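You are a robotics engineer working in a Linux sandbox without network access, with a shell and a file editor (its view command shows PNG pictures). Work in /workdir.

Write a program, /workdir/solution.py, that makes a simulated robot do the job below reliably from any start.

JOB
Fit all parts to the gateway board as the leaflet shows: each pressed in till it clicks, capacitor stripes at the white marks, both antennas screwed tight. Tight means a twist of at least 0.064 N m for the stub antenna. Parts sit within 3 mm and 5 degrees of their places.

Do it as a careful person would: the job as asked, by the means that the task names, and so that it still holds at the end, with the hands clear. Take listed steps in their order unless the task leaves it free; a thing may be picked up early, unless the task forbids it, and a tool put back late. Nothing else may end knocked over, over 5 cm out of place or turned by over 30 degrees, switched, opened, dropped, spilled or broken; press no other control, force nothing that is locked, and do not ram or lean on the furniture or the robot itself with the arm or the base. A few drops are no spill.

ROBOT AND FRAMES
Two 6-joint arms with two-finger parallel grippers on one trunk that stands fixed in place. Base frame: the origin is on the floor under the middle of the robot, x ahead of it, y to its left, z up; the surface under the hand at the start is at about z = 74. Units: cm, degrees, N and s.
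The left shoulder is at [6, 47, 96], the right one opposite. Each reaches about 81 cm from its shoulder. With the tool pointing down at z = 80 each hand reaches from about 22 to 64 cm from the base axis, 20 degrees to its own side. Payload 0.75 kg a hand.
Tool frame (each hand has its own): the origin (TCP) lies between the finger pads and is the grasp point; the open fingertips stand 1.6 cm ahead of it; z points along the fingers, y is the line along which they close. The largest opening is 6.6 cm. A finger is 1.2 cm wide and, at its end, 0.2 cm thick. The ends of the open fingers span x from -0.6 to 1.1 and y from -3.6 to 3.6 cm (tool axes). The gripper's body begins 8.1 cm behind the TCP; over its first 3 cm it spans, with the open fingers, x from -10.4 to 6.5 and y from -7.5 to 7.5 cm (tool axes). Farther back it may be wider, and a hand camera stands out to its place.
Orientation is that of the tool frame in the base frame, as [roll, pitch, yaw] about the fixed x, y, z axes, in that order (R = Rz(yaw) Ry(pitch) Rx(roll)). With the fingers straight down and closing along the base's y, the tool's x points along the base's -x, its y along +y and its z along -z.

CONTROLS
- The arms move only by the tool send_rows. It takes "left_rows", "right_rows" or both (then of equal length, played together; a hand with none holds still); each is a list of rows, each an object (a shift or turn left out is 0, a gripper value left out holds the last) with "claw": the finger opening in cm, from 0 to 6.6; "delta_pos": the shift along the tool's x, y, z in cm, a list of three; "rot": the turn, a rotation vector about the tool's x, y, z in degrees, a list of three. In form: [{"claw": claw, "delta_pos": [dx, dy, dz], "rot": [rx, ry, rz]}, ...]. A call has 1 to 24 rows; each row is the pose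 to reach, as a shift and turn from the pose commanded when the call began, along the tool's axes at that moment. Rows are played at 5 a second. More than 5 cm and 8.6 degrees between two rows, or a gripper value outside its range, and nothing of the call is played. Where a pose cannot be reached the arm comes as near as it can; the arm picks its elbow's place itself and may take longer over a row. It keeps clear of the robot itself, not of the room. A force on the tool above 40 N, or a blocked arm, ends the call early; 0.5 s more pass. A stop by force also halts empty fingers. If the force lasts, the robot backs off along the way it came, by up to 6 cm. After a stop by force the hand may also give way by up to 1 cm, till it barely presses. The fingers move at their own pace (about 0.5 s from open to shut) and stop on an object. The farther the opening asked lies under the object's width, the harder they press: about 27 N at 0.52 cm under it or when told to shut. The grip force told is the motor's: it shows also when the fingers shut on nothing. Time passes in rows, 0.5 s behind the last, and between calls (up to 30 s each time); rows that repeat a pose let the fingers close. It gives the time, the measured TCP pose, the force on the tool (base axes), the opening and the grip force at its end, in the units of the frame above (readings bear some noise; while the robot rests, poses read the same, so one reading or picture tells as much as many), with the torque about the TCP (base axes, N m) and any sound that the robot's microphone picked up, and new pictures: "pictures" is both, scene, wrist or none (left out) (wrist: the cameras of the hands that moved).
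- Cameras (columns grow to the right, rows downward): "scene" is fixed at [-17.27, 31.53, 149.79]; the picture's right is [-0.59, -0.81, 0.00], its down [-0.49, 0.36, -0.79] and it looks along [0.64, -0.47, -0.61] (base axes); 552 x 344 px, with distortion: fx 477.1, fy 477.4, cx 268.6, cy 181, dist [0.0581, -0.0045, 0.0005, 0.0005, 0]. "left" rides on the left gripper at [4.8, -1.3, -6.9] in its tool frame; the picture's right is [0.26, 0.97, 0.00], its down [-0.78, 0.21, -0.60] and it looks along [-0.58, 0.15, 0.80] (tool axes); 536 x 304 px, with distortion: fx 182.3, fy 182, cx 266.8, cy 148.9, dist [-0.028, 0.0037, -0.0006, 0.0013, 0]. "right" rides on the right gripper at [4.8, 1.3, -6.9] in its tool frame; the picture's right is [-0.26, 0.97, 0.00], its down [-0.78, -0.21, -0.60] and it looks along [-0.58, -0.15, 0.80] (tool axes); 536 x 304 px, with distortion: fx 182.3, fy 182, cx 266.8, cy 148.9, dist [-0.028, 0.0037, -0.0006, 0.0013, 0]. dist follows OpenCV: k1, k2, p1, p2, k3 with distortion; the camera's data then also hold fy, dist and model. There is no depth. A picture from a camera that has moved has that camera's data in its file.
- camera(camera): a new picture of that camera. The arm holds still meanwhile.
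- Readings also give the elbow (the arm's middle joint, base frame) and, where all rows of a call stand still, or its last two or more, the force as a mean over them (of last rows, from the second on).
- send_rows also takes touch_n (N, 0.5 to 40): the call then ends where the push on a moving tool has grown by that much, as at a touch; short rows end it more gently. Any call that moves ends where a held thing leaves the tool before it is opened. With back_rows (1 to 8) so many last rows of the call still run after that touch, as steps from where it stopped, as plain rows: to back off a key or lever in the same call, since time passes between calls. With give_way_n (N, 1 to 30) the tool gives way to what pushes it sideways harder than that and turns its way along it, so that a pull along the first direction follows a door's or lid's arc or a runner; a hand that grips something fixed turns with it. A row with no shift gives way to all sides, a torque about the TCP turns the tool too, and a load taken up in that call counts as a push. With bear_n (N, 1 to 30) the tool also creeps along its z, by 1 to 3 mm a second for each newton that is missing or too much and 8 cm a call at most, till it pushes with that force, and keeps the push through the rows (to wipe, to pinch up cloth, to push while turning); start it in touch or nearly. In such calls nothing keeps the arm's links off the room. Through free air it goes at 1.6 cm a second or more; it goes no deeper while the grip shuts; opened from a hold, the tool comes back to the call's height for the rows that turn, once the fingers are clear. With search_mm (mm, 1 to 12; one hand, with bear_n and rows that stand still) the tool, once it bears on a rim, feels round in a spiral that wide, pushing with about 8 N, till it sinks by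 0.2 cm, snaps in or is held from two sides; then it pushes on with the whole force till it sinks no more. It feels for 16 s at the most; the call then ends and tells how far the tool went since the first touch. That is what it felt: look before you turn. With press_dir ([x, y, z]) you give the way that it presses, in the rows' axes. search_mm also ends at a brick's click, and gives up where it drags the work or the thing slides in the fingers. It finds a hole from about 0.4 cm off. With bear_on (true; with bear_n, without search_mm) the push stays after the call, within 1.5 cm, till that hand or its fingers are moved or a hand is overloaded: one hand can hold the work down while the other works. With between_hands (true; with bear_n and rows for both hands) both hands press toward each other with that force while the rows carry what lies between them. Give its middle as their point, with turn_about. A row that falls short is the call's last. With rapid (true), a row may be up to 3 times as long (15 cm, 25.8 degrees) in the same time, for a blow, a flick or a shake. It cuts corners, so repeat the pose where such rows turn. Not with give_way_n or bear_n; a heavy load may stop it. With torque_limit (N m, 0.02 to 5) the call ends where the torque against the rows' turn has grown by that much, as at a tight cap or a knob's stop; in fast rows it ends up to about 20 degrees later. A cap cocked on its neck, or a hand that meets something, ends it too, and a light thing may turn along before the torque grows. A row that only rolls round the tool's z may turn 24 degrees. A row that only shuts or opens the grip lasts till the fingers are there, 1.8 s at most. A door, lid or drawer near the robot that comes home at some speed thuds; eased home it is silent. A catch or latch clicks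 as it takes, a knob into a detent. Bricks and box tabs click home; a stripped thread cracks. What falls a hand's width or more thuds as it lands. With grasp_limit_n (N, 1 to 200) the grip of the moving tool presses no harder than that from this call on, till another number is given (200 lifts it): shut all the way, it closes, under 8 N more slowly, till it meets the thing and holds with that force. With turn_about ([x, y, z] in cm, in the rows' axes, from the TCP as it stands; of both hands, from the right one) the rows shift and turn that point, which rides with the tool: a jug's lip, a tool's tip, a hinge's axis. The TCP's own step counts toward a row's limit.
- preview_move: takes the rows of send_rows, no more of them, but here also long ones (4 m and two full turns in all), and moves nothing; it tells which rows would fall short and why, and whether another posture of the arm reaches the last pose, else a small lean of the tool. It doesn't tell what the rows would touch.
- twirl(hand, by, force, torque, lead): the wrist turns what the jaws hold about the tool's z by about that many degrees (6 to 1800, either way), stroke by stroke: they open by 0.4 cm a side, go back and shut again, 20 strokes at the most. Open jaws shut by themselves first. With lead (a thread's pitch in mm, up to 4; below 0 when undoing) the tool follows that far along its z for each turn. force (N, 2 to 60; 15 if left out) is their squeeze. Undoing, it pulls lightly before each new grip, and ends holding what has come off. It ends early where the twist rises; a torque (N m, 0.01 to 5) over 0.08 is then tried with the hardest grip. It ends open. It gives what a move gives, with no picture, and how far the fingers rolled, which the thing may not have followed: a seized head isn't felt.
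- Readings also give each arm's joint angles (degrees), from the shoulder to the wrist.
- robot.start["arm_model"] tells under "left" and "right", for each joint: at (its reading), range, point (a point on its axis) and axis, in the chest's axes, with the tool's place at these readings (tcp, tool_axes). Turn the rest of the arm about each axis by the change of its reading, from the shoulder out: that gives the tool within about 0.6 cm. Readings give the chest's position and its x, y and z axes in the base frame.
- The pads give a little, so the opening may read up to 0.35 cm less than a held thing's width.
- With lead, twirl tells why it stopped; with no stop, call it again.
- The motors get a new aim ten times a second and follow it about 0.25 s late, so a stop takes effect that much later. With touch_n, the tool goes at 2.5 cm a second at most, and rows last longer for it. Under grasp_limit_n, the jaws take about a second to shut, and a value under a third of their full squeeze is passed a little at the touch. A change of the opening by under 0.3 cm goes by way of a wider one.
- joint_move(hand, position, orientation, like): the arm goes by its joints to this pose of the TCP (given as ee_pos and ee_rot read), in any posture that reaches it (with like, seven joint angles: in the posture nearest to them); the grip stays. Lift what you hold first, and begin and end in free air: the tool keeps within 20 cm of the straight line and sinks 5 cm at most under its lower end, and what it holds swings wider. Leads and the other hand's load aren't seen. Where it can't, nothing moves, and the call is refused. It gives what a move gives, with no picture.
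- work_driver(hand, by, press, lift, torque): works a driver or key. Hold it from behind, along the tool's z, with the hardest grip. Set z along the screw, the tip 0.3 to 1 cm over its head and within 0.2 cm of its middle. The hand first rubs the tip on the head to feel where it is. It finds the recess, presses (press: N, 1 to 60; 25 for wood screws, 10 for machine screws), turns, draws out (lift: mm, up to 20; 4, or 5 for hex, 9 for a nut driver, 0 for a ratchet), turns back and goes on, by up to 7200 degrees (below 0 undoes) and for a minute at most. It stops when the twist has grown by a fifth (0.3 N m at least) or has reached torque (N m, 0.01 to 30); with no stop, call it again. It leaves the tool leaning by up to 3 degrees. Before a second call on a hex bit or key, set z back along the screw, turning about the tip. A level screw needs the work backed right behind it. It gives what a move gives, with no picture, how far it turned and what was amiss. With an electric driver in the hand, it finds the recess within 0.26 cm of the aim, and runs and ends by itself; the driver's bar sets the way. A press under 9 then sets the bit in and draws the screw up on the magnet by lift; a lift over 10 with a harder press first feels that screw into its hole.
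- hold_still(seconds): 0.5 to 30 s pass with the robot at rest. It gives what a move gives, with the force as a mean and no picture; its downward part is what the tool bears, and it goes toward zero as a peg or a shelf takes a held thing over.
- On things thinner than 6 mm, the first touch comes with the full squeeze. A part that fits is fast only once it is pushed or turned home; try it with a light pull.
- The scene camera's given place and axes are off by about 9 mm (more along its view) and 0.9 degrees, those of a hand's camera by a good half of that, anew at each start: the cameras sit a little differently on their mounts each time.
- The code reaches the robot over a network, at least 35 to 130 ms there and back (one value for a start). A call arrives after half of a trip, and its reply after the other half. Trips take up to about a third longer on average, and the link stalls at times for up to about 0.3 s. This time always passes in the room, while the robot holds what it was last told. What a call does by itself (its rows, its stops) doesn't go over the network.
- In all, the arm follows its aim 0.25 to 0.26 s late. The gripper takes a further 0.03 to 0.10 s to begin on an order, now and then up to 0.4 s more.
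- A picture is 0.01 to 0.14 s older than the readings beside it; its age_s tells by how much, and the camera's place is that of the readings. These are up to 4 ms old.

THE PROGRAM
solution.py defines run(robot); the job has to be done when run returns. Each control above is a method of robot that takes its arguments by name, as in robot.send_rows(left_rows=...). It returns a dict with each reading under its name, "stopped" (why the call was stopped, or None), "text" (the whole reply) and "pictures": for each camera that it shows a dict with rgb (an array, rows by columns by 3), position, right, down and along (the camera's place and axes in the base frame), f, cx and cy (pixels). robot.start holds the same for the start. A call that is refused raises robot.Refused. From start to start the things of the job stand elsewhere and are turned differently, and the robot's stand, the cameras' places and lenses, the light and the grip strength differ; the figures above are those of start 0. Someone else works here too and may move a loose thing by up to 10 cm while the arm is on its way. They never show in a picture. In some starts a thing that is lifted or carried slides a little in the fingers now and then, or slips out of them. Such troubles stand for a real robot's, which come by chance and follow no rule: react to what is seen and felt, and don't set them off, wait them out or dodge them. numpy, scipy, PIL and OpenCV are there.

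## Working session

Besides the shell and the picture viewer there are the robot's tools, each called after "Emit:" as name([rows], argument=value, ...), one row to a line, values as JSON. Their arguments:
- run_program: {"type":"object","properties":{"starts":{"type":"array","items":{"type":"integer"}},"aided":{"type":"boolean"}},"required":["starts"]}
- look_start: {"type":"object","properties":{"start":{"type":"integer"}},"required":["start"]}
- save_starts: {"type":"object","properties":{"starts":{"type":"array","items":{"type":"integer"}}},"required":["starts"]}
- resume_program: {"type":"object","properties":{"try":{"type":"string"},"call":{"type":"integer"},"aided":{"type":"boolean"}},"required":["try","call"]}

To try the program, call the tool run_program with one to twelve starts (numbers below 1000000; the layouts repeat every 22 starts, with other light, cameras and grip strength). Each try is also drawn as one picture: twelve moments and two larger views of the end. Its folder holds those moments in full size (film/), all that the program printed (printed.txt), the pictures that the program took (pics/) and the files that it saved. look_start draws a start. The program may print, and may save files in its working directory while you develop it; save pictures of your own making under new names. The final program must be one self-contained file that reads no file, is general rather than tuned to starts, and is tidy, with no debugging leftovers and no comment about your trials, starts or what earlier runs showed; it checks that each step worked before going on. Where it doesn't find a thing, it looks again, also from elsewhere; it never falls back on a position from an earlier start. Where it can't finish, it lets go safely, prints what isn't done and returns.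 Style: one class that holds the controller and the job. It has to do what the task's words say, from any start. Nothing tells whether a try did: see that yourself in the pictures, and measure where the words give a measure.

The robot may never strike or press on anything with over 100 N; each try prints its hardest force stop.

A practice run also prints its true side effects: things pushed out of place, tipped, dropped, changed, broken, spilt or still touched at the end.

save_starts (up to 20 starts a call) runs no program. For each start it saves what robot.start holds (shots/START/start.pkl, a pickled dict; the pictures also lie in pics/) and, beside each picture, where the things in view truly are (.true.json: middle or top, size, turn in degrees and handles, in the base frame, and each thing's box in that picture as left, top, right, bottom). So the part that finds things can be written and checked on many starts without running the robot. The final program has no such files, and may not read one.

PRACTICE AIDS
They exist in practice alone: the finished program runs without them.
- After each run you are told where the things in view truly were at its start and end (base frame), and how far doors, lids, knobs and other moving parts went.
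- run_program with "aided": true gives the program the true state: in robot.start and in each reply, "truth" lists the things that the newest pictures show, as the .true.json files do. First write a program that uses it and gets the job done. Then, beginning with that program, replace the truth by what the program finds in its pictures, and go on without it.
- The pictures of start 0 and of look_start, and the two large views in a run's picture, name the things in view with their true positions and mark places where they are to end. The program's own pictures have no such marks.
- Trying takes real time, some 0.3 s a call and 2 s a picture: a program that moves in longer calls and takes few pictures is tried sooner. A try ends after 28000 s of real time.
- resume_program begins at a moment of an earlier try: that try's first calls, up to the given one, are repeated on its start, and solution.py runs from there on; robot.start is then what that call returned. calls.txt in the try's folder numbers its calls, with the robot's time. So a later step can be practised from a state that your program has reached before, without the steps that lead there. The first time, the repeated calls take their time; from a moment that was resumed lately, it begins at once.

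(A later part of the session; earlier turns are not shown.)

```bash
cd /workdir; cat src/b_model.py src/m_motion.py
```

```text
# ---------------------------------------------------------------- convex solids

def solid(vertices, material=None):
    """A convex body: its corners, face planes and edges with the two faces that meet there."""
    vertices = np.asarray(vertices, float)
    hull = ConvexHull(vertices)
    same = np.abs(hull.equations[:, None] - hull.equations).max(2) < 1e-6
    first, face = np.unique(same.argmax(1), return_inverse=True)
    edges = [(*np.delete(corners, k), face[i], face[j])
             for i, corners in enumerate(hull.simplices)
             for k, j in enumerate(hull.neighbors[i]) if face[i] < face[j]]
    edges = np.array(edges)
    return Record(vertices=vertices[hull.vertices], planes=hull.equations[first], lines=vertices[edges[:, :2]],
                  sides=edges[:, 2:], triangles=vertices[hull.simplices], material=material)


def block(x, y, z, material=None):
    """A box; a single number stands for a length centred on zero."""
    x, y, z = ((-s / 2, s / 2) if np.isscalar(s) else s for s in (x, y, z))
    return solid([(a, b, c) for a in x for b in y for c in z], material)


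def rod(diameter, z, material=None, at=(0, 0), sides=20):
    """An upright cylinder, or a cone if two diameters are given."""
    a = np.arange(sides) * 2 * np.pi / sides
    return solid([(at[0] + d / 2 * np.cos(t), at[1] + d / 2 * np.sin(t), h)
                  for d, h in zip(np.broadcast_to(diameter, 2), z) for t in a], material)


def entry(body, origin, rays):
    """After how many ray lengths each ray enters the body; infinite where it misses."""
    slope = rays @ body.planes[:, :3].T
    height = body.planes[:, :3] @ origin + body.planes[:, 3]
    reach = -height / np.where(np.abs(slope) < 1e-9, 1e-9, slope)
    inward = slope < -1e-9
    enter = np.where(inward, reach, 0).max(-1)
    return np.where(enter < np.where(inward, np.inf, reach).min(-1), enter, np.inf)


def nearest_entry(bodies, origin, rays):
    """As entry, for the first of several bodies, each given with its pose."""
    nearest = np.full(rays.shape[:-1], np.inf)
    for body, place in bodies:
        back = inverse(place)
        nearest = np.minimum(nearest, entry(body, apply(back, origin), rays @ back[:3, :3].T))
    return nearest


def outline(body, eye):
    """Which of the body's edges form its outline as seen from this point."""
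    facing = body.planes[:, :3] @ eye + body.planes[:, 3] > 0
    return facing[body.sides[:, 0]] != facing[body.sides[:, 1]]


# ---------------------------------------------------------------- the robot

UPPER_ARM, FOREARM, HAND_LENGTH = 30.587, 30.0, 19.975
SHOULDER = {"left": np.array([6.0, 47.0, 96.0]), "right": np.array([6.0, -47.0, 96.0])}
TOOL_AXES = np.array([[0, 0, 1.0], [0, 1, 0], [-1, 0, 0]])
JOINT_LOW = np.array([-170, -165, 14, -168, -98, -168])
JOINT_HIGH = np.array([170, -8, 155, 168, 120, 168])
JOINT_ZERO = np.array([0, 78.78, 11.2, 0, 0, 0])
JOINT_SIGN = {"left": np.array([-1, 1, 1, -1, 1, -1]), "right": np.ones(6)}
MIRROR = np.diag([1.0, -1.0, 1.0])
CAMERA_AXES = turn([-25.68, -33.365, 100.8])
MOUNT = {"right": pose([4.8, 1.27, -6.95], CAMERA_AXES),
         "left": pose([4.8, -1.27, -6.95], MIRROR @ CAMERA_AXES @ np.diag([-1.0, 1, 1]))}
JOINT_STIFFNESS = np.array([200, 230, 200, 100, 110, 30])  # N m per radian
JOINT_LEVERS = np.array([1, 1, 1, 0.3, 0.4, 0.2])  # roughly, cm at the tool per degree
OPEN = 6.6
PARKED = np.array([0.0, -100.0, 115.0, 0.0, 75.0, 0.0])
TUCKING = np.array([0, 1, 1, 0, 0, 0])
TABLE_HEIGHT = 74.0
# How uncertain an arm is at the start: joint offsets, shift and turn of its base and of its camera.
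CALIBRATION_SPREAD = (0.1, 0.4, 0.4, 3.0, 2.0, 3.0, 0.5, 0.5, 0.3, 0.35, 0.35, 0.8) + (0.55,) * 3 + (0.45,) * 3
# How far each joint trails its command: constant, by the weight it bears, by its direction of travel.
LAG_PRIOR = np.array([[0, 0, -0.2], [-0.1, 1.35, -0.7], [-0.2, 0.8, -0.4], [0, 0.3, -0.12], [0, 0.15, -0.1], [0, 0, -0.3]])

# The finger on the tool's +y side, with y counted from its gripping face.
FINGER_EDGES = np.array([[[0.85, 0.236, 1.48], [1.499, 1.634, -1.76]],
                         [[-2.411, 0.632, -4.75], [-0.253, 0.033, 1.17]],
                         [[0.055, 0.0, 1.52], [0.686, 0.01, 1.55]]])
FINGER_SHAPE = (
    [(-0.1, 0, 1.55), (0.8, 0, 1.58), (0.84, 0.2, 1.58), (-0.1, 0.2, 1.55)]
    + [(x, y, -3.5) for x in (-1.96, 1.85) for y in (0.5, 2.39)],
    [(x, y, z) for x, z in ((1.85, -3.5), (2.7, -4.7), (2.95, -5.5), (2.7, -6.3), (1.8, -8.1), (-2.2, -8.1),
                            (-2.96, -6.3), (-1.96, -3.5)) for y in (0.15 - z / 10, 2.6)])
FINGERS = [(solid(np.array(shape) * [1, side, 1]), side) for side in (1, -1) for shape in FINGER_SHAPE]
BRACKET = solid([(x, y, z) for x, z in ((-2, -11.5), (-6.3, -11.5), (-10.4, -9.6), (-11.3, -12), (-2, -14))
                 for y in (-2.3, 2.3)])
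RAIL = block(4.4, 15.0, (-11.5, -8.1))
PLINTH = block((-20, 18.5), 160, (0, 85))
# Where in the tool's frame the hand camera has a free sight, between the open fingers.
SIGHT = {"right": unit(np.array([-0.42, -0.11, 1])), "left": unit(np.array([-0.42, 0.11, 1]))}
# Tool orientations to choose from: a lean in any direction, and any spin about the tool's own axis.
ATTITUDES = np.array([about(EZ, heading) @ about(EY, lean) @ about(EZ, spin - heading) @ DOWN
                      for lean in (0, 12, 24, 36, 48) for heading in range(0, 360 if lean else 1, 30)
                      for spin in range(0, 360, 30)])


def skin(body, spacing):
    """Points spread over a body's surface, its corners among them."""
    points = [body.vertices, along_lines(body.lines, spacing / 2)[0]]
    for a, b, c in body.triangles:
        n = int(2 * max(np.linalg.norm(b - a), np.linalg.norm(c - a)) / spacing) + 1
        s, t = np.mgrid[0:n + 1, 0:n + 1].reshape(2, -1) / n
        points.append((a + np.outer(s, b - a) + np.outer(t, c - a))[s + t <= 1])
    points = np.concatenate(points)
    first = np.unique(np.floor(points / spacing), axis=0, return_index=True)[1]
    return points[np.union1d(first, np.arange(len(body.vertices)))]


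def finger_skin():
    fine = skin(FINGERS[0][0], 0.35)
    coarse = np.r_[skin(FINGERS[0][0], 0.8), skin(FINGERS[1][0], 1.3)]
    return np.r_[fine[fine[:, 2] > 0], coarse[coarse[:, 2] <= 0]]


FINGER_SKIN = finger_skin()
BODY_SKIN = np.r_[skin(BRACKET, 1.8), skin(RAIL, 1.8)]
CAMERA_SKIN = skin(block(1.8, 1.8, (-1.9, 0)), 1.0)


def hand_skin(mount, width):
    """Points on the hand in the tool's frame, and the room that each should keep beyond the fingertips' own."""
    finger = FINGER_SKIN + width / 2 * EY
    points = np.r_[finger, finger @ MIRROR, BODY_SKIN, apply(mount, CAMERA_SKIN)]
    return points, np.clip(0.07 * (0.5 - points[:, 2]), 0, 0.6)


def placed(body, place):
    """A body at a pose, as an obstacle: its face planes and its bounding box."""
    normals, corners = body.planes[:, :3] @ place[:3, :3].T, apply(place, body.vertices)
    return Record(normals=normals.astype(np.float32), low=corners.min(0), high=corners.max(0),
                  heights=(body.planes[:, 3] - normals @ place[:3, 3]).astype(np.float32), body=body, place=place)


def clearance(tools, points, margins, obstacles, limit=2.0):
    """For each tool pose, the least distance (up to the limit) of the points from the table and the obstacles."""
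    tools = tools.astype(np.float32)
    spots = tools[:, :3, :3] @ points.T.astype(np.float32) + tools[:, :3, 3:]
    room = np.minimum((spots[:, 2] - TABLE_HEIGHT - margins).min(1), limit)
    reach = limit + margins.max()
    low, high = spots.min(2) - reach, spots.max(2) + reach
    for obstacle in obstacles:
        close = np.nonzero((low < obstacle.high).all(1) & (high > obstacle.low).all(1))[0]
        if len(close):
            mine = spots[close]
            near = ((mine > (obstacle.low - reach).astype(np.float32)[:, None])
                    & (mine < (obstacle.high + reach).astype(np.float32)[:, None])).all(1)
            owner, index = np.nonzero(near)
            distance = (obstacle.normals @ mine[owner, :, index].T + obstacle.heights[:, None]).max(0)
            np.minimum.at(room, close[owner], distance - margins[index])
    return room


def forward(hand, q):
    """The tool's pose at these joint angles."""
    upper = about(EZ, q[..., 0]) @ about(EY, q[..., 1])
    fore = upper @ about(EY, q[..., 2])
    wrist = fore @ about(EX, q[..., 3]) @ about(EY, q[..., 4]) @ about(EX, q[..., 5])
    tip = SHOULDER[hand] + UPPER_ARM * upper[..., 0] + FOREARM * fore[..., 0] + HAND_LENGTH * wrist[..., 0]
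    return pose(tip, wrist @ TOOL_AXES)


def base_pose(hand, step):
    """The transform that shifts a whole arm and turns it about its shoulder."""
    return nudged(pose(SHOULDER[hand]), step) @ pose(-SHOULDER[hand])


def wrapped(degrees):
    return (degrees + 180) % 360 - 180


def postures(hand, tool):
    """The two sets of joint angles (wrist bent down, wrist bent up) for a tool pose; NaN beyond reach."""
    wrist = tool[..., :3, 3] - HAND_LENGTH * tool[..., :3, 2] - SHOULDER[hand]
    cosine = ((wrist ** 2).sum(-1) - UPPER_ARM ** 2 - FOREARM ** 2) / (2 * UPPER_ARM * FOREARM)
    elbow = np.arccos(np.where(np.abs(cosine) <= 1, cosine, np.nan))
    lift = (-np.arctan2(wrist[..., 2], np.hypot(wrist[..., 0], wrist[..., 1]))
            - np.arctan2(FOREARM * np.sin(elbow), UPPER_ARM + FOREARM * cosine))
    swing = np.arctan2(wrist[..., 1], wrist[..., 0])
    fore = about(EZ, np.degrees(swing)) @ about(EY, np.degrees(lift + elbow))
    m = np.swapaxes(fore, -1, -2) @ tool[..., :3, :3] @ TOOL_AXES.T
    q = np.degrees(np.stack([swing, lift, elbow, np.arctan2(m[..., 1, 0], -m[..., 2, 0]),
                             np.arccos(np.clip(m[..., 0, 0], -1, 1)), np.arctan2(m[..., 0, 1], m[..., 0, 2])], -1))
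    return np.stack([q, wrapped(q * [1, 1, 1, 1, -1, 1] + [0, 0, 0, 180, 0, 180])], -2)


def joints_near(hand, tool, like):
    """The joint angles for a tool pose that continue the given ones."""
    both = like + wrapped(postures(hand, tool) - like)
    return both[np.argmin(np.abs(both - like).sum(1))]


def joint_room(q):
    """How many degrees the joints keep from their ends and from a straight wrist; negative if unusable."""
    room = np.minimum(np.minimum(q - JOINT_LOW, JOINT_HIGH - q).min(-1), np.abs(q[..., 4]) - 10)
    return np.nan_to_num(room, nan=-90)


def lag_terms(q, direction):
    """Per joint: 1, a measure of the weight's lever on it, and its direction of travel."""
    lift, slope = np.radians([q[1], q[1] + q[2]])
    hand = forward("right", q * [0, 1, 1, 1, 1, 1])[:3, 2]
    fore = np.cos(slope) + 0.3 * hand[0]
    roll = np.radians(q[3])
    lever = [0, 0.65 * np.cos(lift) + 0.55 * fore, fore, -hand[1] * np.cos(slope),
             hand[0] * np.cos(roll) + hand[1] * np.sin(roll) * np.sin(slope), 0]
    return np.stack([np.ones(6), lever, direction], 1)


def fingers_at(tool, width):
    return [(body, tool @ pose(side * width / 2 * EY)) for body, side in FINGERS]


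# ---------------------------------------------------------------- the station
# Its frame: origin in the middle of the board's surface, x away from the robot, y to the left.

TABLE_LEVEL, TRAY_LEVEL = -2.6, -2.12
BOARD = block(17.0, 28.0, (-0.16, 0))
CARRIER = [block(18.4, 29.4, (TABLE_LEVEL, -0.02)), block(19.0, 32.0, (TABLE_LEVEL, -2.0))]
TRAYS = [block((-7.62, 10.62), y, (TABLE_LEVEL, TRAY_LEVEL)) for y in ((18.1, 44.9), (-44.9, -18.1))]
# The trays' pockets: middle, extent in x and y, height.
POCKETS = [block((x - a / 2, x + a / 2), (y - b / 2, y + b / 2), (TRAY_LEVEL, TRAY_LEVEL + h)) for x, y, a, b, h in (
    (7.5, -21.3, 2.4, 1.0, 0.75), (7.5, -28.1, 2.2, 1.1, 0.65), (1.5, -21.3, 1.6, 3.0, 1.0),
    (1.5, -34.9, 1.75, 4.5, 1.0), (1.5, -41.7, 1.1, 3.75, 0.85), (-4.5, -21.3, 2.2, 1.1, 0.65),
    (-4.5, -41.7, 2.5, 1.9, 0.85), (7.5, 28.1, 1.75, 3.8, 1.0), (1.5, 28.1, 1.1, 3.75, 0.85),
    (1.5, 21.3, 2.5, 1.9, 0.85), (-4.5, 28.1, 2.4, 1.0, 0.75), (-4.5, 41.7, 2.5, 1.9, 0.85))]
WALLS = [block((46, 60), 200, (TABLE_LEVEL, 90)), block(200, (-80, -64), (TABLE_LEVEL, 90))]
# The leaflet's easel, in a frame at the middle of its foot.
LEAFLET = solid([(x, y, z) for x, z in ((0, 0), (15.4, 25.2), (22, 0)) for y in (-21.05, 21.05)])
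LEAFLET_MARGIN = solid([(x, y, z) for x, z in ((-0.3, 0), (15, 25.2), (23, 0)) for y in (-22.5, 22.5)])
# Printed frames round the sockets: x from, x to, y from, y to.
PRINTED_FRAMES = (
    (5.256, 6.631, 11.203, 12.593), (4.226, 7.243, 4.048, 7.869), (4.317, 7.133, -0.625, 2.212),
    (4.411, 7.040, -7.672, -2.636), (5.229, 6.607, -12.594, -11.190), (-1.719, 1.739, 10.570, 13.063),
    (-1.720, 1.738, 7.194, 9.685), (-1.374, 1.377, 1.494, 6.052), (-1.376, 1.374, -3.870, 0.686),
    (-1.086, 1.075, -8.625, -4.854), (-1.085, 1.072, -13.191, -9.401), (-6.796, -4.625, 10.096, 12.946),
    (-6.801, -4.624, 5.646, 9.262), (-6.795, -4.625, 0.511, 4.864), (-6.696, -4.338, -2.183, -0.990),
    (-6.698, -4.349, -4.736, -3.568), (-6.851, -4.198, -7.935, -5.941), (-6.850, -4.201, -10.496, -8.518),
    (-6.853, -4.197, -13.079, -11.090))
# Sockets: middle, extent in x and y, height.
SOCKETS = {
    "SH1": ((5.75, 5.97), (2.45, 3.2), 0.6), "SH2": ((5.75, 0.79), (2.27, 2.27), 0.6),
    "SH3": ((5.75, -5.16), (2.06, 4.41), 0.6), "U1": ((0, 3.8), (0.6, 4.0), 1.0), "U2": ((0, -1.6), (0.6, 4.0), 1.0),
    "F1": ((-5.57, -1.6), (2.15, 0.8), 0.85), "F2": ((-5.57, -4.2), (2.15, 0.8), 0.85),
    "J1": ((-5.79, 11.6), (1.32, 2.57), 1.0), "J2": ((-5.79, 7.5), (1.32, 3.34), 1.0),
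    "J3": ((-5.79, 2.7), (1.32, 4.1), 1.0), "K1": ((-5.57, -7.0), (2.35, 1.55), 1.0),
    "K2": ((-5.57, -9.6), (2.35, 1.55), 1.0), "K3": ((-5.57, -12.2), (2.35, 1.55), 1.0),
    "C1": ((0, 11.9), (1.4, 0.4), 0.05), "C2": ((0, 8.5), (1.4, 0.4), 0.05),
    "M1": ((0, -6.8), (0.85, 3.5), 0.9), "M2": ((0, -11.37), (0.85, 3.5), 0.9),
    "ANT1": ((5.93, 11.9), (1.0, 1.0), 1.2), "ANT2": ((5.93, -11.9), (1.0, 1.0), 1.2)}
FIXTURES = [block((x - a / 2, x + a / 2), (y - b / 2, y + b / 2), (0, h)) for (x, y), (a, b), h in SOCKETS.values()]


def frame_lines(x0, x1, y0, y1):
    corners = np.array([(x0, y0, 0), (x1, y0, 0), (x1, y1, 0), (x0, y1, 0)])
    return np.stack([corners, np.roll(corners, -1, 0)], 1)


PRINT_POINTS = along_lines(np.concatenate([frame_lines(*f) for f in PRINTED_FRAMES]), 0.4)
RIM_POINTS = along_lines(frame_lines(-8.5, 8.5, -14, 14), 0.6)


def grid(xs, ys, z):
    return np.array([(x, y, z) for x in xs for y in ys], float)


def tray_rims(eye):
    """Points on the trays' top edges that stand out against the mat from this point, and their directions."""
    lines = []
    for tray in TRAYS:
        (x0, y0, _), (x1, y1, _) = tray.vertices.min(0), tray.vertices.max(0)
        side_seen = np.array([eye[1] < y0, eye[0] > x1, eye[1] > y1, eye[0] < x0])
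        lines.append(frame_lines(x0, x1, y0, y1)[~side_seen] + TRAY_LEVEL * EZ)
    return along_lines(np.concatenate(lines), 1.0)


# ---------------------------------------------------------------- the controller and the job
< truncated lines 281-290 >
...=[])
                     for hand in HANDS}
        self.station = self.leaflet = None
        self.parts, self.sounds, self.vacated, self.setbacks = [], [], [], []
        self.calibration = np.zeros(36)
        self.take(robot.start)
        for arm in self.arms.values():
            arm.command = arm.reading

    # ------------------------------------------------------------ readings and motion

    def take(self, reply):
        """Notes the readings of a reply."""
        self.reply = reply
        lines = " ".join(line for line in reply.get("text", "").splitlines() if line.startswith("heard"))
        self.heard = re.findall("snap|pop", lines)
        self.sounds += self.heard
        for hand, arm in self.arms.items():
            axes = Rotation.from_euler("xyz", reply[hand + "_ee_rot"], degrees=True).as_matrix()
            arm.reading = pose(reply[hand + "_ee_pos"], axes)
            coarse = np.delete(reply[hand + "_joint angles"], 2) * JOINT_SIGN[hand] - JOINT_ZERO
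            exact = joints_near(hand, arm.reading, coarse)
            arm.q = exact if np.abs(exact - coarse).max() < 1.5 else coarse
            arm.width = reply[hand + "_grip_width"]
            arm.force = np.array(reply.get(hand + "_mean force") or reply[hand + "_wrist_force"], float)
        return reply

    def moved(self, hand, reply, command):
        """Notes the outcome of a move; one that was stopped or that lost the held part is trouble."""
        arm = self.arms[hand]
        self.take(reply)
        arm.command = command
        if reply["stopped"]:
            arm.command, arm.in_step = forward(hand, self.aim_for(hand, arm.q, 0)), False
        if arm.held and arm.width < max(arm.held.gripped - 0.45, arm.held.gripped / 2):
            self.place_of(arm.held)
            self.forget(arm.held)
            arm.held = None
            raise Trouble("the %s hand lost its part" % hand)
        if "pop" in self.heard and not arm.held:
            self.note_pop(hand)
        if reply["stopped"]:
            raise Trouble("the %s arm was stopped: %s" % (hand, reply["stopped"]))

    def tool_at(self, hand, q):
        arm = self.arms[hand]
        return arm.base @ forward(hand, q + arm.offsets)

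    def tool(self, hand):
        """Where the tool truly is."""
        return self.tool_at(hand, self.arms[hand].q)

    def joints_for(self, hand, tool, like):
        """The joint readings at which the tool truly has this pose."""
        arm = self.arms[hand]
        return joints_near(hand, inverse(arm.base) @ tool, like + arm.offsets) - arm.offsets

    def aim_for(self, hand, q, travel):
        """The joint command that comes to rest at q after this travel, against weight and friction."""
        return q - (self.arms[hand].lag * lag_terms(q, np.clip(np.ones(6) * travel / 0.15, -1, 1))).sum(1)

    def learn_lag(self, hand, aim, travel):
        """Refits the model of how far each joint trails its command."""
        arm = self.arms[hand]
        arm.lag_data = arm.lag_data[-80:] + [(lag_terms(arm.q, np.sign(travel)), arm.q - aim, np.abs(travel) > 1)]
        terms, lags, moved = (np.array(column) for column in zip(*arm.lag_data))
        for j in range(6):
            use = moved[:, j] & (np.abs(lags[:, j] - terms[:, j] @ LAG_PRIOR[j]) < 1.5)
            a, b = terms[use, j], lags[use, j]
            arm.lag[j] = np.linalg.solve(a.T @ a + 0.7 * np.eye(3), a.T @ b + 0.7 * LAG_PRIOR[j])

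    def send(self, hand, commands, claw=None, look=False):
        """Plays commanded poses as rows, with more between where the steps are long; with look, gives the view at the end."""
        arm = self.arms[hand]
        if claw is not None:
            arm.claw = float(np.clip(claw, 0, OPEN))
        poses = [arm.command]
        for command in commands:
            start, step = poses[-1], difference(command, poses[-1])
            count = int(max(np.linalg.norm(step[:3]) / 4.8, np.linalg.norm(step[3:]) / 8.4)) + 1
            poses += [nudged(start, step * i / count) for i in range(1, count)] + [command]
        batches = np.array_split(poses[1:], (len(poses) + 22) // 24)
        for batch in batches:
            rows = [{"claw": arm.claw, "delta_pos": step[:3, 3].tolist(), "rot": turn_vector(step[:3, :3]).tolist()}
                    for step in inverse(arm.command) @ batch]
            pictures = "wrist" if look and batch is batches[-1] else "none"
            self.moved(hand, self.robot.send_rows(**{hand + "_rows": rows}, pictures=pictures), batch[-1])
        return self.view_of(hand) if look else None

    def follow(self, hand, path, free=True, force=None, **options):
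        """Moves through joint readings and eases into the last, commanding each so that the arm would rest on it."""
        arm = self.arms[hand]
        last = path[-1] - [arm.q, *path][-2]
        size = np.abs(last * JOINT_LEVERS).max()
        path = [*path[:-1], *(path[-1] - last * left / size for left in (1.4, 0.3) if size > 1.6 * left), path[-1]]
        aims, travel = [], np.zeros(6)
        for before, q in zip([arm.q, *path], path):
            travel = np.where(travel * (q - before) > 0, travel, 0) + q - before
            aims.append(self.aim_for(hand, q, travel) + (self.wind_up(hand, q, *force) if force else 0))
        view = self.send(hand, forward(hand, np.array(aims)), **options)
        if free and arm.in_step:
            self.learn_lag(hand, aims[-1], travel)
        return view

    def straight_path(self, hand, q, goal, stride):
        """Joint readings along a straight line from q to a true pose, or None if the arm cannot follow it."""
        start = self.tool_at(hand, q)
        step = difference(goal, start)
        count = int(np.ceil(max(np.linalg.norm(step[:3]) / stride, np.linalg.norm(step[3:]) / 5.5, 0.01)))
        path = [q]
        for i in range(1, count + 1):
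            path.append(self.joints_for(hand, nudged(start, step * i / count), path[-1]))
        path = np.array(path)
        if np.isnan(path).any() or np.abs(np.diff(path, axis=0)).max() > 20 or joint_room(path[1:]).min() < -5:
            return None
        return path[1:]

    def slopes(self, hand, q, inner):
        """How a frame that rides on the tool shifts and turns for a degree of each joint."""
        return difference(self.tool_at(hand, q + 0.01 * np.eye(6)) @ inner, self.tool_at(hand, q) @ inner).T * 100

    def small_change(self, hand, goal, inner, level=False):
        """The joint changes that take a frame on the tool to a goal; the wrist stands in for large joints that would barely move."""
        arm = self.arms[hand]
        change = self.joints_for(hand, goal @ inverse(inner), arm.q) - arm.q
        if np.isnan(change).any():
            raise Trouble("the %s hand cannot reach its goal" % hand)
        still = np.abs(change) < np.array([0.25, 0.1, 0.3, 0, 0, 0]) * (1 + 4 * level)
        slopes = self.slopes(hand, arm.q, inner) * np.array([1, 1, 0.05 if level else 0.4, 0.02, 0.02, 0.02])[:, None]
        change[~still] += np.linalg.lstsq(slopes[:, ~still], slopes[:, still] @ change[still], rcond=None)[0]
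        return np.where(still, 0, change)

    def creep(self, hand, goal, inner, level=False, **options):
        """A short, exact move of a frame that rides on the tool."""
        change = self.small_change(hand, goal, inner, level)
        count = int(np.linalg.norm((goal - self.tool(hand) @ inner)[:3, 3]) / 0.8) + 1
        return self.follow(hand, self.arms[hand].q + np.outer(np.arange(1, count + 1) / count, change), False, **options)

    def line_up(self, hand, goal, inner, tolerance, way=EZ):
        """Brings a frame that rides on the tool onto the line that runs this way through its goal, at the height that it has."""
        for attempt in range(4):
            error = (goal - self.tool(hand) @ inner)[:3, 3]
            drop = way * error[2] / way[2]
            if np.linalg.norm(error - drop) < tolerance * (1 + attempt / 2):
                break
            self.creep(hand, shifted(goal, -drop), inner, level=np.linalg.norm(error - drop) < 0.35)

    def touch_down(self, hand, goal, inner, beyond):
        """Lowers a frame on the tool through its goal and that much farther, by the shoulder alone, whose arc is known exactly."""
        arm = self.arms[hand]
        arc = self.slopes(hand, arm.q, inner)[:3, 1]
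        self.line_up(hand, goal, inner, 0.04, arc)
        drop = (goal - self.tool(hand) @ inner)[2, 3] - beyond
        self.follow(hand, [arm.q + np.eye(6)[1] * drop / arc[2]], False)

    def wind_up(self, hand, q, inner, force):
        """By how much each joint's command must lead for a frame on the tool to push with this force."""
        return np.degrees(np.degrees(force @ self.slopes(hand, q, inner)[:3]) / 100 / JOINT_STIFFNESS)

    def bear(self, hand, inner, force, shifts=((0, 0, 0),)):
        """Presses with a frame that rides on the tool, while the wrist shifts it sideways from where it is."""
        arm = self.arms[hand]
        slopes, push = self.slopes(hand, arm.q, inner), self.wind_up(hand, arm.q, inner, force)
        sideways = np.linalg.pinv(slopes[:, 3:] * np.array([1, 1, 0.05, 0.02, 0.02, 0.05])[:, None])[:, :3]
        path = arm.q + np.c_[np.zeros((len(shifts), 3)), np.array(shifts) @ sideways.T]
        steps = np.diff(path, axis=0, prepend=[arm.q])
        aims = np.array([self.aim_for(hand, q, np.r_[push[:3], step[3:]]) for q, step in zip(path, steps)]) + push
        self.send(hand, forward(hand, np.r_[[(joints_near(hand, arm.command, arm.q) + aims[0]) / 2], aims]))

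    def swing(self, hand, q):
        """Goes by the joints to these joint readings."""
        arm = self.arms[hand]
        travel = q - arm.q
        aim = self.aim_for(hand, q, travel)
        command = forward(hand, aim)
        angles = Rotation.from_matrix(command[:3, :3]).as_euler("xyz", degrees=True)
        like = np.insert((aim + JOINT_ZERO) * JOINT_SIGN[hand], 2, 0.0)
        self.moved(hand, self.robot.joint_move(hand=hand, position=command[:3, 3].tolist(), orientation=angles.tolist(),
                                               like=like.tolist()), command)
        arm.in_step = True
        self.learn_lag(hand, aim, travel)

    def obstacles(self, without=None):
        """Everything that the hands must keep clear of."""
        things = [placed(PLINTH, np.eye(4)), placed(LEAFLET, self.leaflet)]
        things += [placed(body, self.station) for body in CARRIER + TRAYS + POCKETS + FIXTURES + WALLS]
        return things + [placed(body, part.place) for part in self.parts if part is not without and part.state != "held"
                         for body in part.kind.bulk]

    def hand_points(self, hand, width=None):
        """Points on a hand and on what it holds, and the room that each should keep."""
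        arm = self.arms[hand]
        points, margins = hand_skin(arm.mount, arm.width if width is None else width)
        load = apply(arm.held.in_hand, skin(arm.held.kind.hull, 0.8)) if arm.held else np.zeros((0, 3))
        return np.r_[points, load], np.r_[margins, np.zeros(len(load))]

    def posture(self, hand, tools):
        """The joint readings best suited for true tool poses, and the room that they leave the joints."""
        arm = self.arms[hand]
        both = postures(hand, inverse(arm.base) @ tools) - arm.offsets
        room = joint_room(both)
        merit = np.where(room < 0, -999, np.minimum(room, 15) - 0.1 * np.abs(np.nan_to_num(both[..., 3])))
        best = merit.argmax(-1)[..., None]
        return np.take_along_axis(both, best[..., None], -2)[..., 0, :], np.take_along_axis(room, best, -1)[..., 0]

    def rise(self, hand, q, height, stride=3.0):
        """Joint readings on the way up from q until the tool is at this height: straight, or by the shoulder."""
        tool = self.tool_at(hand, q)
        climb = height - tool[2, 3]
        if climb < 0.05:
            return np.array([q])
        path = self.straight_path(hand, q, shifted(tool, climb * way_in(tool) / way_in(tool)[2]), stride)
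        if path is None:
            lever = np.linalg.norm((tool[:3, 3] - SHOULDER[hand])[:2])
            path = q - np.outer(np.linspace(0, np.degrees(climb / lever), int(climb / 3) + 2)[1:], np.eye(6)[1])
        return np.r_[[q], path]

    def find_way(self, hand, q):
        """Joint readings up from the present ones, across, and down to q, as low and direct as the obstacles allow."""
        arm = self.arms[hand]
        points, obstacles = self.hand_points(hand), self.obstacles()
        best = (0.3, None)
        for tuck, height in itertools.product((0, 0.5, 1), (0, 8, 11, 14, 17, 20, 24, 28, 34)):
            up, down = (self.rise(hand, end, TABLE_HEIGHT + height) for end in (arm.q, q))
            corners = [up[-1], *(end[-1] + tuck * TUCKING * (PARKED - end[-1]) for end in (up, down) if tuck), down[-1]]
            across = np.concatenate([np.linspace(a, b, int(np.abs(b - a).max() / 3) + 2) for a, b in zip(corners, corners[1:])])
            tools = self.tool_at(hand, across)
            wanted = np.minimum(1 + np.minimum(*(np.abs(across - across[i]).max(1) for i in (0, -1))) / 8, 2.5)
            if clearance(tools[::4], *points, obstacles, 1.0).min() > best[0]:
                room = (clearance(tools, *points, obstacles, 2.5) / wanted).min()
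                best = max(best, (room, (up[1:], corners, down[-2::-1])), key=lambda way: way[0])
                if room >= 1:
                    break
        if best[1] is None:
            raise Trouble("no free way for the %s hand" % hand)
        return best[1]

    def travel(self, hand, q, onward=(), **options):
        """Goes to joint readings, and then on along a path; after a stop, a move by the joints first settles the command."""
        path, corners, down = (list(piece) for piece in self.find_way(hand, q))
        if not self.arms[hand].in_step:
            self.follow(hand, path or corners[:1])
            path = []
            with contextlib.suppress(self.robot.Refused):
                self.swing(hand, corners[0])
        for a, b in zip(corners, corners[1:]):
            steps = np.abs(difference(*(forward(hand, np.linspace(a, b, 21))[s] for s in (np.s_[1:], np.s_[:-1]))))
            count = 20 * max(np.linalg.norm(steps[:, :3], axis=1).max() / 4.2, np.linalg.norm(steps[:, 3:], axis=1).max() / 7.8)
            path += list(np.linspace(a, b, int(count) + 2)[1:])
        return self.follow(hand, path + down + list(onward), **options)

    def park(self, hand):
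        """Takes an arm out of the other one's way."""
        if np.abs(self.arms[hand].q - PARKED).max() > 3:
            self.travel(hand, PARKED)

    def use(self, hand):
        self.park(HANDS[hand == "left"])

    def rest(self, hand, claw=None, **options):
        """Leaves the arm at ease where it is; the fingers may get another opening."""
        return self.send(hand, [forward(hand, self.aim_for(hand, self.arms[hand].q, 0))], claw, **options)
```

```bash
cd /workdir; sed -n 1,16p src/m_motion.py; cat src/q_handle.py src/s_job.py
```

```text
# ---------------------------------------------------------------- the controller and the job

class GatewayAssembler:
    """Drives both arms, keeps a calibrated picture of the bench and fits the parts one by one."""

    def __init__(self, robot):
        self.robot = robot
        self.rng = np.random.default_rng(0)
        self.arms = {hand: Record(command=None, in_step=False, claw=OPEN, offsets=np.zeros(6), base=np.eye(4),
                                  mount=MOUNT[hand], mount_fits=[], board_fits=[], lag_data=[], lag=LAG_PRIOR.copy(),
                                  masks={}, held=None, mat_colours=[])
                     for hand in HANDS}
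        self.station = self.leaflet = None
        self.parts, self.sounds, self.vacated, self.setbacks = [], [], [], []
    # ------------------------------------------------------------ handling a part

    def go_over(self, hand, tool, height, **options):
        """Travels to that much short of a true pose, coming down the last stretch straight; gives the view from there."""
        q, room = self.posture(hand, shifted(tool, height * way_in(tool)))
        if room < 0:
            raise Trouble("the %s hand cannot get there" % hand)
        down = self.rise(hand, q, self.tool_at(hand, q)[2, 3] + 1.5)[::-1]
        return self.travel(hand, down[0], down[1:], look=True, **options)

    def lift(self, hand, height, **options):
        """Draws the hand up from where it is."""
        return self.follow(hand, self.rise(hand, self.arms[hand].q, self.tool(hand)[2, 3] + max(height, 0.1), 1.2)[1:], **options)

    def pick(self, part, carry):
        """Takes a loose part up."""
        hand, kind, arm = carry.hand, part.kind, self.arms[carry.hand]
        tool, tip = part.place @ carry.hold, pose(FINGERTIP)
        roomy = all(clearance(shifted(tool, 2.5 * way_in(tool))[None], *self.hand_points(hand, width), self.obstacles(), 0.5) >= 0.5
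                    for width in np.linspace(carry.opening, OPEN, 3))
        self.use(hand)
        if arm.claw != (OPEN if roomy else carry.opening):
            self.rest(hand, OPEN if roomy else carry.opening)
        view = self.go_over(hand, tool, 2.5)
        if self.is_gone(part, [view]):
            self.perceive([view])
            raise Trouble("the %s has been moved" % kind.name)
        patches = self.patches_at([view], middle_of(kind, part.place), self.others(part), 3.2)
        if patches:
            prior = np.diag(1 / np.square([0.2, 0.2, 0.05, 0.7, 0.7, 4]))
            part.place = fit_edges(kind, part.place, patches, prior)[0]
        tool, part.examined = part.place @ carry.hold, False
        above = shifted(tool, way_in(tool)) @ tip
        self.rest(hand, carry.opening)
        self.creep(hand, above, tip)
        self.line_up(hand, above, tip, 0.08)
        thin = part.flat and np.ptp(apply(part.place, kind.hull.vertices)[:, 2]) < 0.8
        for attempt in range(3):
            self.creep(hand, shifted(tool, -(0.2 * thin + 0.08 * attempt) * EZ) @ tip, tip)
            if (self.tool(hand) @ tip - tool @ tip)[2, 3] < 0.1:
                break
        self.line_up(hand, tool @ tip, tip, 0.09)
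        before = inverse(self.tool(hand)) @ part.place
        self.rest(hand, 0 if carry.rough else carry.width - 1)
        if not (arm.width > 0.6 * carry.width if carry.rough else -0.35 < arm.width - carry.width < 0.15):
            self.let_go(hand, carry.opening)
            raise Trouble("the %s is not gripped as it should be" % kind.name)
        part.state, arm.held, part.gripped, part.in_hand = "held", part, arm.width, self.centred(part, before)
        match = self.refit_held(hand, self.lift(hand, 3.0, look=True))
        if not carry.rough and (match < 0 or angle_of(part.in_hand[:3, :3] @ carry.hold[:3, :3]) > 20):
            raise Trouble("the %s does not sit in the hand as planned" % kind.name)

    def centred(self, part, in_hand):
        """A part's pose in the hand once the fingers have squared it up."""
        faces = part.kind.bulk[0].planes[:, :3] @ in_hand[:3, :3].T
        closing = faces[faces[:, 1].argmax()]
        if part.kind.cylinder and abs(in_hand[1, 2]) < 0.7:
            closing = unit(EY - in_hand[1, 2] * in_hand[:3, 2])
        middle = pose(part.kind.bulk[0].vertices.mean(0))
        squaring = np.degrees(np.cross(closing, EY))
        return nudged(in_hand @ middle, np.r_[-(in_hand @ middle)[1, 3] * EY, squaring]) @ inverse(middle)

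    def refit_held(self, hand, view, doubt=0.02):
        """Measures anew how a part sits in the hand (a new pose must match by that much better); gives the match."""
        part = self.arms[hand].held
        kind, place, axes = part.kind, view.tool @ part.in_hand, np.kron(np.eye(2), view.tool[:3, :3])
        prior = axes @ np.diag(1 / np.square([0.15, 0.07, 0.15, 0.7, 2, 0.7])) @ axes.T
        patches = [patch_of(view, middle_of(kind, place), 3.2)]
        if kind.name == "capacitor":
            prior = free_to_roll(prior, place)
            turned, part.stripe = capacitor_aligned(fit_edges(kind, place, patches, prior)[0], patches)
            place = turned if part.stripe > CLEAR_STRIPE else place
        fitted = fit_edges(kind, place, patches, prior)[0]
        (old, most), (new, _) = (fine_score(kind, spot, patches) for spot in (place, fitted))
        part.in_hand = inverse(view.tool) @ (fitted if new > old + doubt * most else place)
        return max(old, new) / max(most, 0.1)

    def let_go(self, hand, opening):
        """Opens the fingers where they are and draws them up; gives the view from there."""
        self.arms[hand].held = None
        self.rest(hand, opening)
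        return self.lift(hand, 3.5, look=True)

    def lay_down(self, part, carry):
        """Sets the held part down on the mat."""
        hand, kind = carry.hand, part.kind
        self.refit_held(hand, self.go_over(hand, carry.goal @ inverse(part.in_hand), 1.2))
        self.creep(hand, shifted(carry.goal, -0.15 * EZ), part.in_hand)
        if self.place_of(part)[2, 3] > carry.goal[2, 3] + 0.08:
            self.creep(hand, shifted(carry.goal, -0.25 * EZ), part.in_hand)
        part.place = laid(kind, self.place_of(part), TABLE_HEIGHT)
        part.state, part.flat, part.examined = "loose", True, False
        self.let_go(hand, carry.release)

    def board_shift(self, view):
        """The transform from where the board is to where the arm's model has it in the posture of this view."""
        fit = measure_board(view, inverse(self.station) @ view.camera, (0.15,) * 3 + (0.3,) * 3, self.board_blockers(view), self.rng)
        return view.camera @ inverse(fit.camera) @ inverse(self.station)

    def sight_socket(self, part, carry, view):
        """The pose of the held part's seat as the arm's model has it here, from a view of the board."""
        self.refit_held(carry.hand, view, 0.04)
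        return self.board_shift(view) @ carry.goal

    def clicked(self):
        """Whether something has clicked home since the sounds were cleared, and has not come out again."""
        return self.sounds[-1:] == ["snap"]

    def note_pop(self, hand):
        """A seated part has been heard to come out: the one nearest to the hand is to be fitted anew."""
        tip = apply(self.tool(hand), FINGERTIP)
        for part in sorted(self.seated(), key=lambda part: np.linalg.norm(middle_of(part.kind, part.place) - tip))[:1]:
            part.state, part.place, part.examined = "loose", shifted(part.place, 0.15 * EZ), True

    def feel_in(self, part, hand, seat, depth, spots):
        """Sets the held part on these spots round its socket's mouth till it sinks in; tells whether it did."""
        for spot in spots:
            mouth = nudged(seat, spot + depth * np.eye(6)[2])
            if spot.any():
                self.creep(hand, shifted(mouth, 0.35 * EZ), part.in_hand)
            self.touch_down(hand, mouth, part.in_hand, 0.4)
            for force in (4, 8):
                self.bear(hand, part.in_hand, -force * EZ)
                if self.clicked() or (self.place_of(part) - mouth)[2, 3] < -0.3:
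                    return True
        return False

    def press_home(self, part, hand, seat):
        """Pushes a part that has entered its socket till it clicks; tells whether it did."""
        if not self.clicked():
            self.creep(hand, shifted(self.place_of(part), (seat - part.place)[2, 3] * EZ), part.in_hand)
        screwed = part.kind.name == "antenna"
        for force in (5,) if screwed else (7, 12, 16, 20, 24, 28):
            if self.clicked() or (self.place_of(part) - seat)[2, 3] < -0.5:
                break
            self.bear(hand, part.in_hand, -force * EZ)
        self.rest(hand)
        return (self.place_of(part) - seat)[2, 3] < 0.3 if screwed else self.clicked()

    def insert(self, part, carry):
        """Presses the held part into its socket."""
        hand, depth = carry.hand, SOCKETS[carry.socket][2] - part.kind.seat[2]
        view = self.go_over(hand, shifted(carry.goal, depth * EZ) @ inverse(part.in_hand), 1.2)
        for radius in (0.13, 0.24, 0.18):
            seat = self.sight_socket(part, carry, view)
            view = self.creep(hand, shifted(seat, (depth + 0.4) * EZ), part.in_hand, look=True)
            seat = self.sight_socket(part, carry, view)
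            if part.kind.name == "capacitor" and part.stripe < CLEAR_STRIPE:
                raise Trouble("the capacitor's stripe cannot be made out")
            ring = about(EZ, self.rng.uniform(0, 360) + np.arange(0, 360, 60)) @ (radius * EX)
            self.sounds.clear()
            if self.feel_in(part, hand, seat, depth, np.pad(ring, ((1, 0), (0, 3)))) and self.press_home(part, hand, seat):
                part.state, part.place, part.socket = "seated", carry.goal, carry.socket
                part.turns, part.tight = 0, part.kind.name != "antenna"
                self.let_go(hand, carry.release)
                return
            view = self.lift(hand, depth + 1.2 - (self.place_of(part) - seat)[2, 3], look=True)
        raise Trouble("the %s does not go into %s" % (part.kind.name, carry.socket))

    def put_aside(self, hand):
        """Lays the held part down on free mat: on one of its sides if the hand can, else as it is held or from an upright hand."""
        part, obstacles = self.arms[hand].held, self.obstacles()
        as_held = [resting(part.kind.hull.vertices, np.zeros(3), up) for up in (self.place_of(part)[2, :3], -part.in_hand[2, :3])]
        for rests, gap in ((part.kind.rests, 0), (as_held, 0), (as_held, 0.5), (as_held, 1.5)):
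            places = shifted(self.staging_places(part, rests), gap * EZ)
            tools = places @ inverse(part.in_hand)
            for i in np.argsort(self.awkwardness(hand, tools))[:60]:
                opening = self.free_opening(hand, tools[i], part.gripped + 0.1, obstacles)
                if opening:
                    return self.lay_down(part, Record(hand=hand, goal=places[i], release=opening))
        raise Trouble("no place for the %s" % part.kind.name)

    # ------------------------------------------------------------ the job

    def seated(self):
        return [part for part in self.parts if part.state == "seated"]

    def free_sockets(self, kind):
        return [socket for socket in kind.sockets if all(part.socket != socket for part in self.seated())]

    def setbacks_at(self, part):
        """What has gone wrong before with a part at this one's place."""
        middle = middle_of(part.kind, part.place)
        return [setback for setback in self.setbacks if np.linalg.norm(setback.point - middle) < 1.5]

    def prepare(self):
        """Finds the station, calibrates both arms on it and looks over the bench."""
        self.locate_station()
        self.calibrate_arm("right", [(0, 0, 1.5), (0, -3, 1.5), (0, 4, 1.5), (0, -8, 1.5), (-3, 8, 1.5), (3, -3, 1.5),
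                                     (-3, 0, 1.5), (3, 8, 1.5)])
        self.calibrate_arm("left", [(0, 14, 1), (0, 12, 1), (0, 10, 1), (0, 14, 1), (2, 20, 0), (2, 30, 0)])
        self.perceive(self.sweep(self.bench_spots(), 28))

    def next_part(self, kinds):
        """The most promising loose part of one of these kinds, or else one that may turn out to be such."""
        colours = [colour for family in FAMILIES for kind in kinds if kind.colour in family for colour in family]
        loose = [part for part in self.parts if part.state == "loose" and len(self.setbacks_at(part)) < 6]
        likely = [part for part in loose if any(part.kind is kind for kind in kinds)]
        likely = likely or [part for part in loose if part.kind.colour in colours and not part.examined]
        return min(likely, key=lambda part: len(self.setbacks_at(part)) - part.examined / 2 - part.match / 4, default=None)

    def search(self, thorough):
        """Looks for missing parts: near where one has vanished, or else over the whole bench, and then with a fresh mind."""
        spots = self.bench_spots()
        if self.vacated:
            spots = spots[np.linalg.norm(spots - self.vacated.pop(), axis=1) < 12]
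        elif thorough:
            self.setbacks.clear()
            for part in self.parts:
                part.examined = False
        self.perceive(self.sweep(spots, 21))

    def advance(self, part, sockets):
        """Takes a loose part one stage on: a close look, a carry to a better place, or into one of these sockets."""
        setback = Record(point=middle_of(part.kind, part.place), hand=None)
        failures = sum(earlier.hand is not None for earlier in self.setbacks_at(part))
        self.setbacks.append(setback)
        if not part.examined:
            if any(found.examined for found in self.examine(part)):
                self.setbacks.pop()
            return
        plans = [lambda: self.plan(part, sockets[:1]), lambda: sockets[1:] and self.plan(part, sockets[1:]),
                 lambda: self.plan_snatch(part)]
        carry = next(filter(None, (plan() for plan in (plans[::-1] if failures % 3 == 2 else plans))), None)
        if carry is None:
            part.examined = False
            return self.make_room(part) if sockets else None
        setback.hand, setback.axes = carry.hand, (part.place @ carry.hold)[:3, :3]
        self.pick(part, carry)
        if carry.rough:
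            self.put_aside(carry.hand)
        elif carry.socket is None:
            self.lay_down(part, carry)
        else:
            self.insert(part, carry)
        self.setbacks.pop()

    def make_room(self, part):
        """Takes away the nearest loose neighbour of a part that cannot be grasped."""
        def nearest():
            distances = {np.linalg.norm((other.place - part.place)[:3, 3]): other
                         for other in self.others(part) if other.state == "loose"}
            if min(distances, default=99) > 10:
                raise Trouble("no way to grasp the %s" % part.kind.name)
            return distances[min(distances)]

        if not nearest().examined:
            self.advance(nearest(), [])
        self.advance(nearest(), [])

    def recover(self):
        """After trouble: eases the arms, lifts them clear and lays down what they hold."""
        for hand, arm in self.arms.items():
            for last_try in (False, False, False, True):
                try:
                    if arm.held and last_try:
                        self.forget(arm.held)
                        self.let_go(hand, arm.width + 1)
                    if arm.held or not arm.in_step or arm.claw == 0:
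                        self.rest(hand, None if arm.held or arm.claw else arm.width + 1)
                        self.lift(hand, 2.5)
                    if arm.held:
                        self.put_aside(hand)
                    break
                except (Trouble, self.robot.Refused) as trouble:
                    self.note(trouble)

    def note(self, trouble):
        print("At %.0f s: %s." % (self.reply["clock"], trouble))

    def attempt(self, action, *arguments):
        """Does something and recovers if it goes wrong; tells whether it went well."""
        try:
            action(*arguments)
            return True
        except (Trouble, self.robot.Refused) as trouble:
            self.note(trouble)
            self.recover()
            return False

    def fit_step(self, kinds):
        """Does one step of the leaflet, as far as it can be done."""
        sweeps = 0
        for _ in range(25 + 15 * sum(len(kind.sockets) for kind in kinds)):
            slack = [part for part in self.seated() if not part.tight and part.turns < 3 * THREAD_TURNS]
            wanted = [kind for kind in kinds if self.free_sockets(kind)]
            part = self.next_part(wanted)
            if self.reply["clock"] > TIME_LIMIT:
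                return
            if slack:
                self.attempt(self.tighten, slack[0])
            elif part:
                self.attempt(self.advance, part, self.free_sockets(part.kind))
            elif wanted and sweeps < 4:
                sweeps += not self.vacated
                self.attempt(self.search, sweeps > 1)
            else:
                return

    def work(self):
        """The whole job; ends with the hands empty and clear, and says what is not done."""
        if any(self.attempt(self.prepare) for _ in range(3)):
            for kinds in STEPS * 2:
                self.fit_step(kinds)
            for hand in HANDS:
                any(self.attempt(self.park, hand) for _ in range(3))
        undone = ["%s in %s" % (kind.name, socket) for kind in MODELS for socket in self.free_sockets(kind)]
        undone += ["tightening of " + part.socket for part in self.seated() if not part.tight]
        print("Not done: %s." % ", ".join(undone) if undone else "All parts clicked in, and both antennas are tight.")
```

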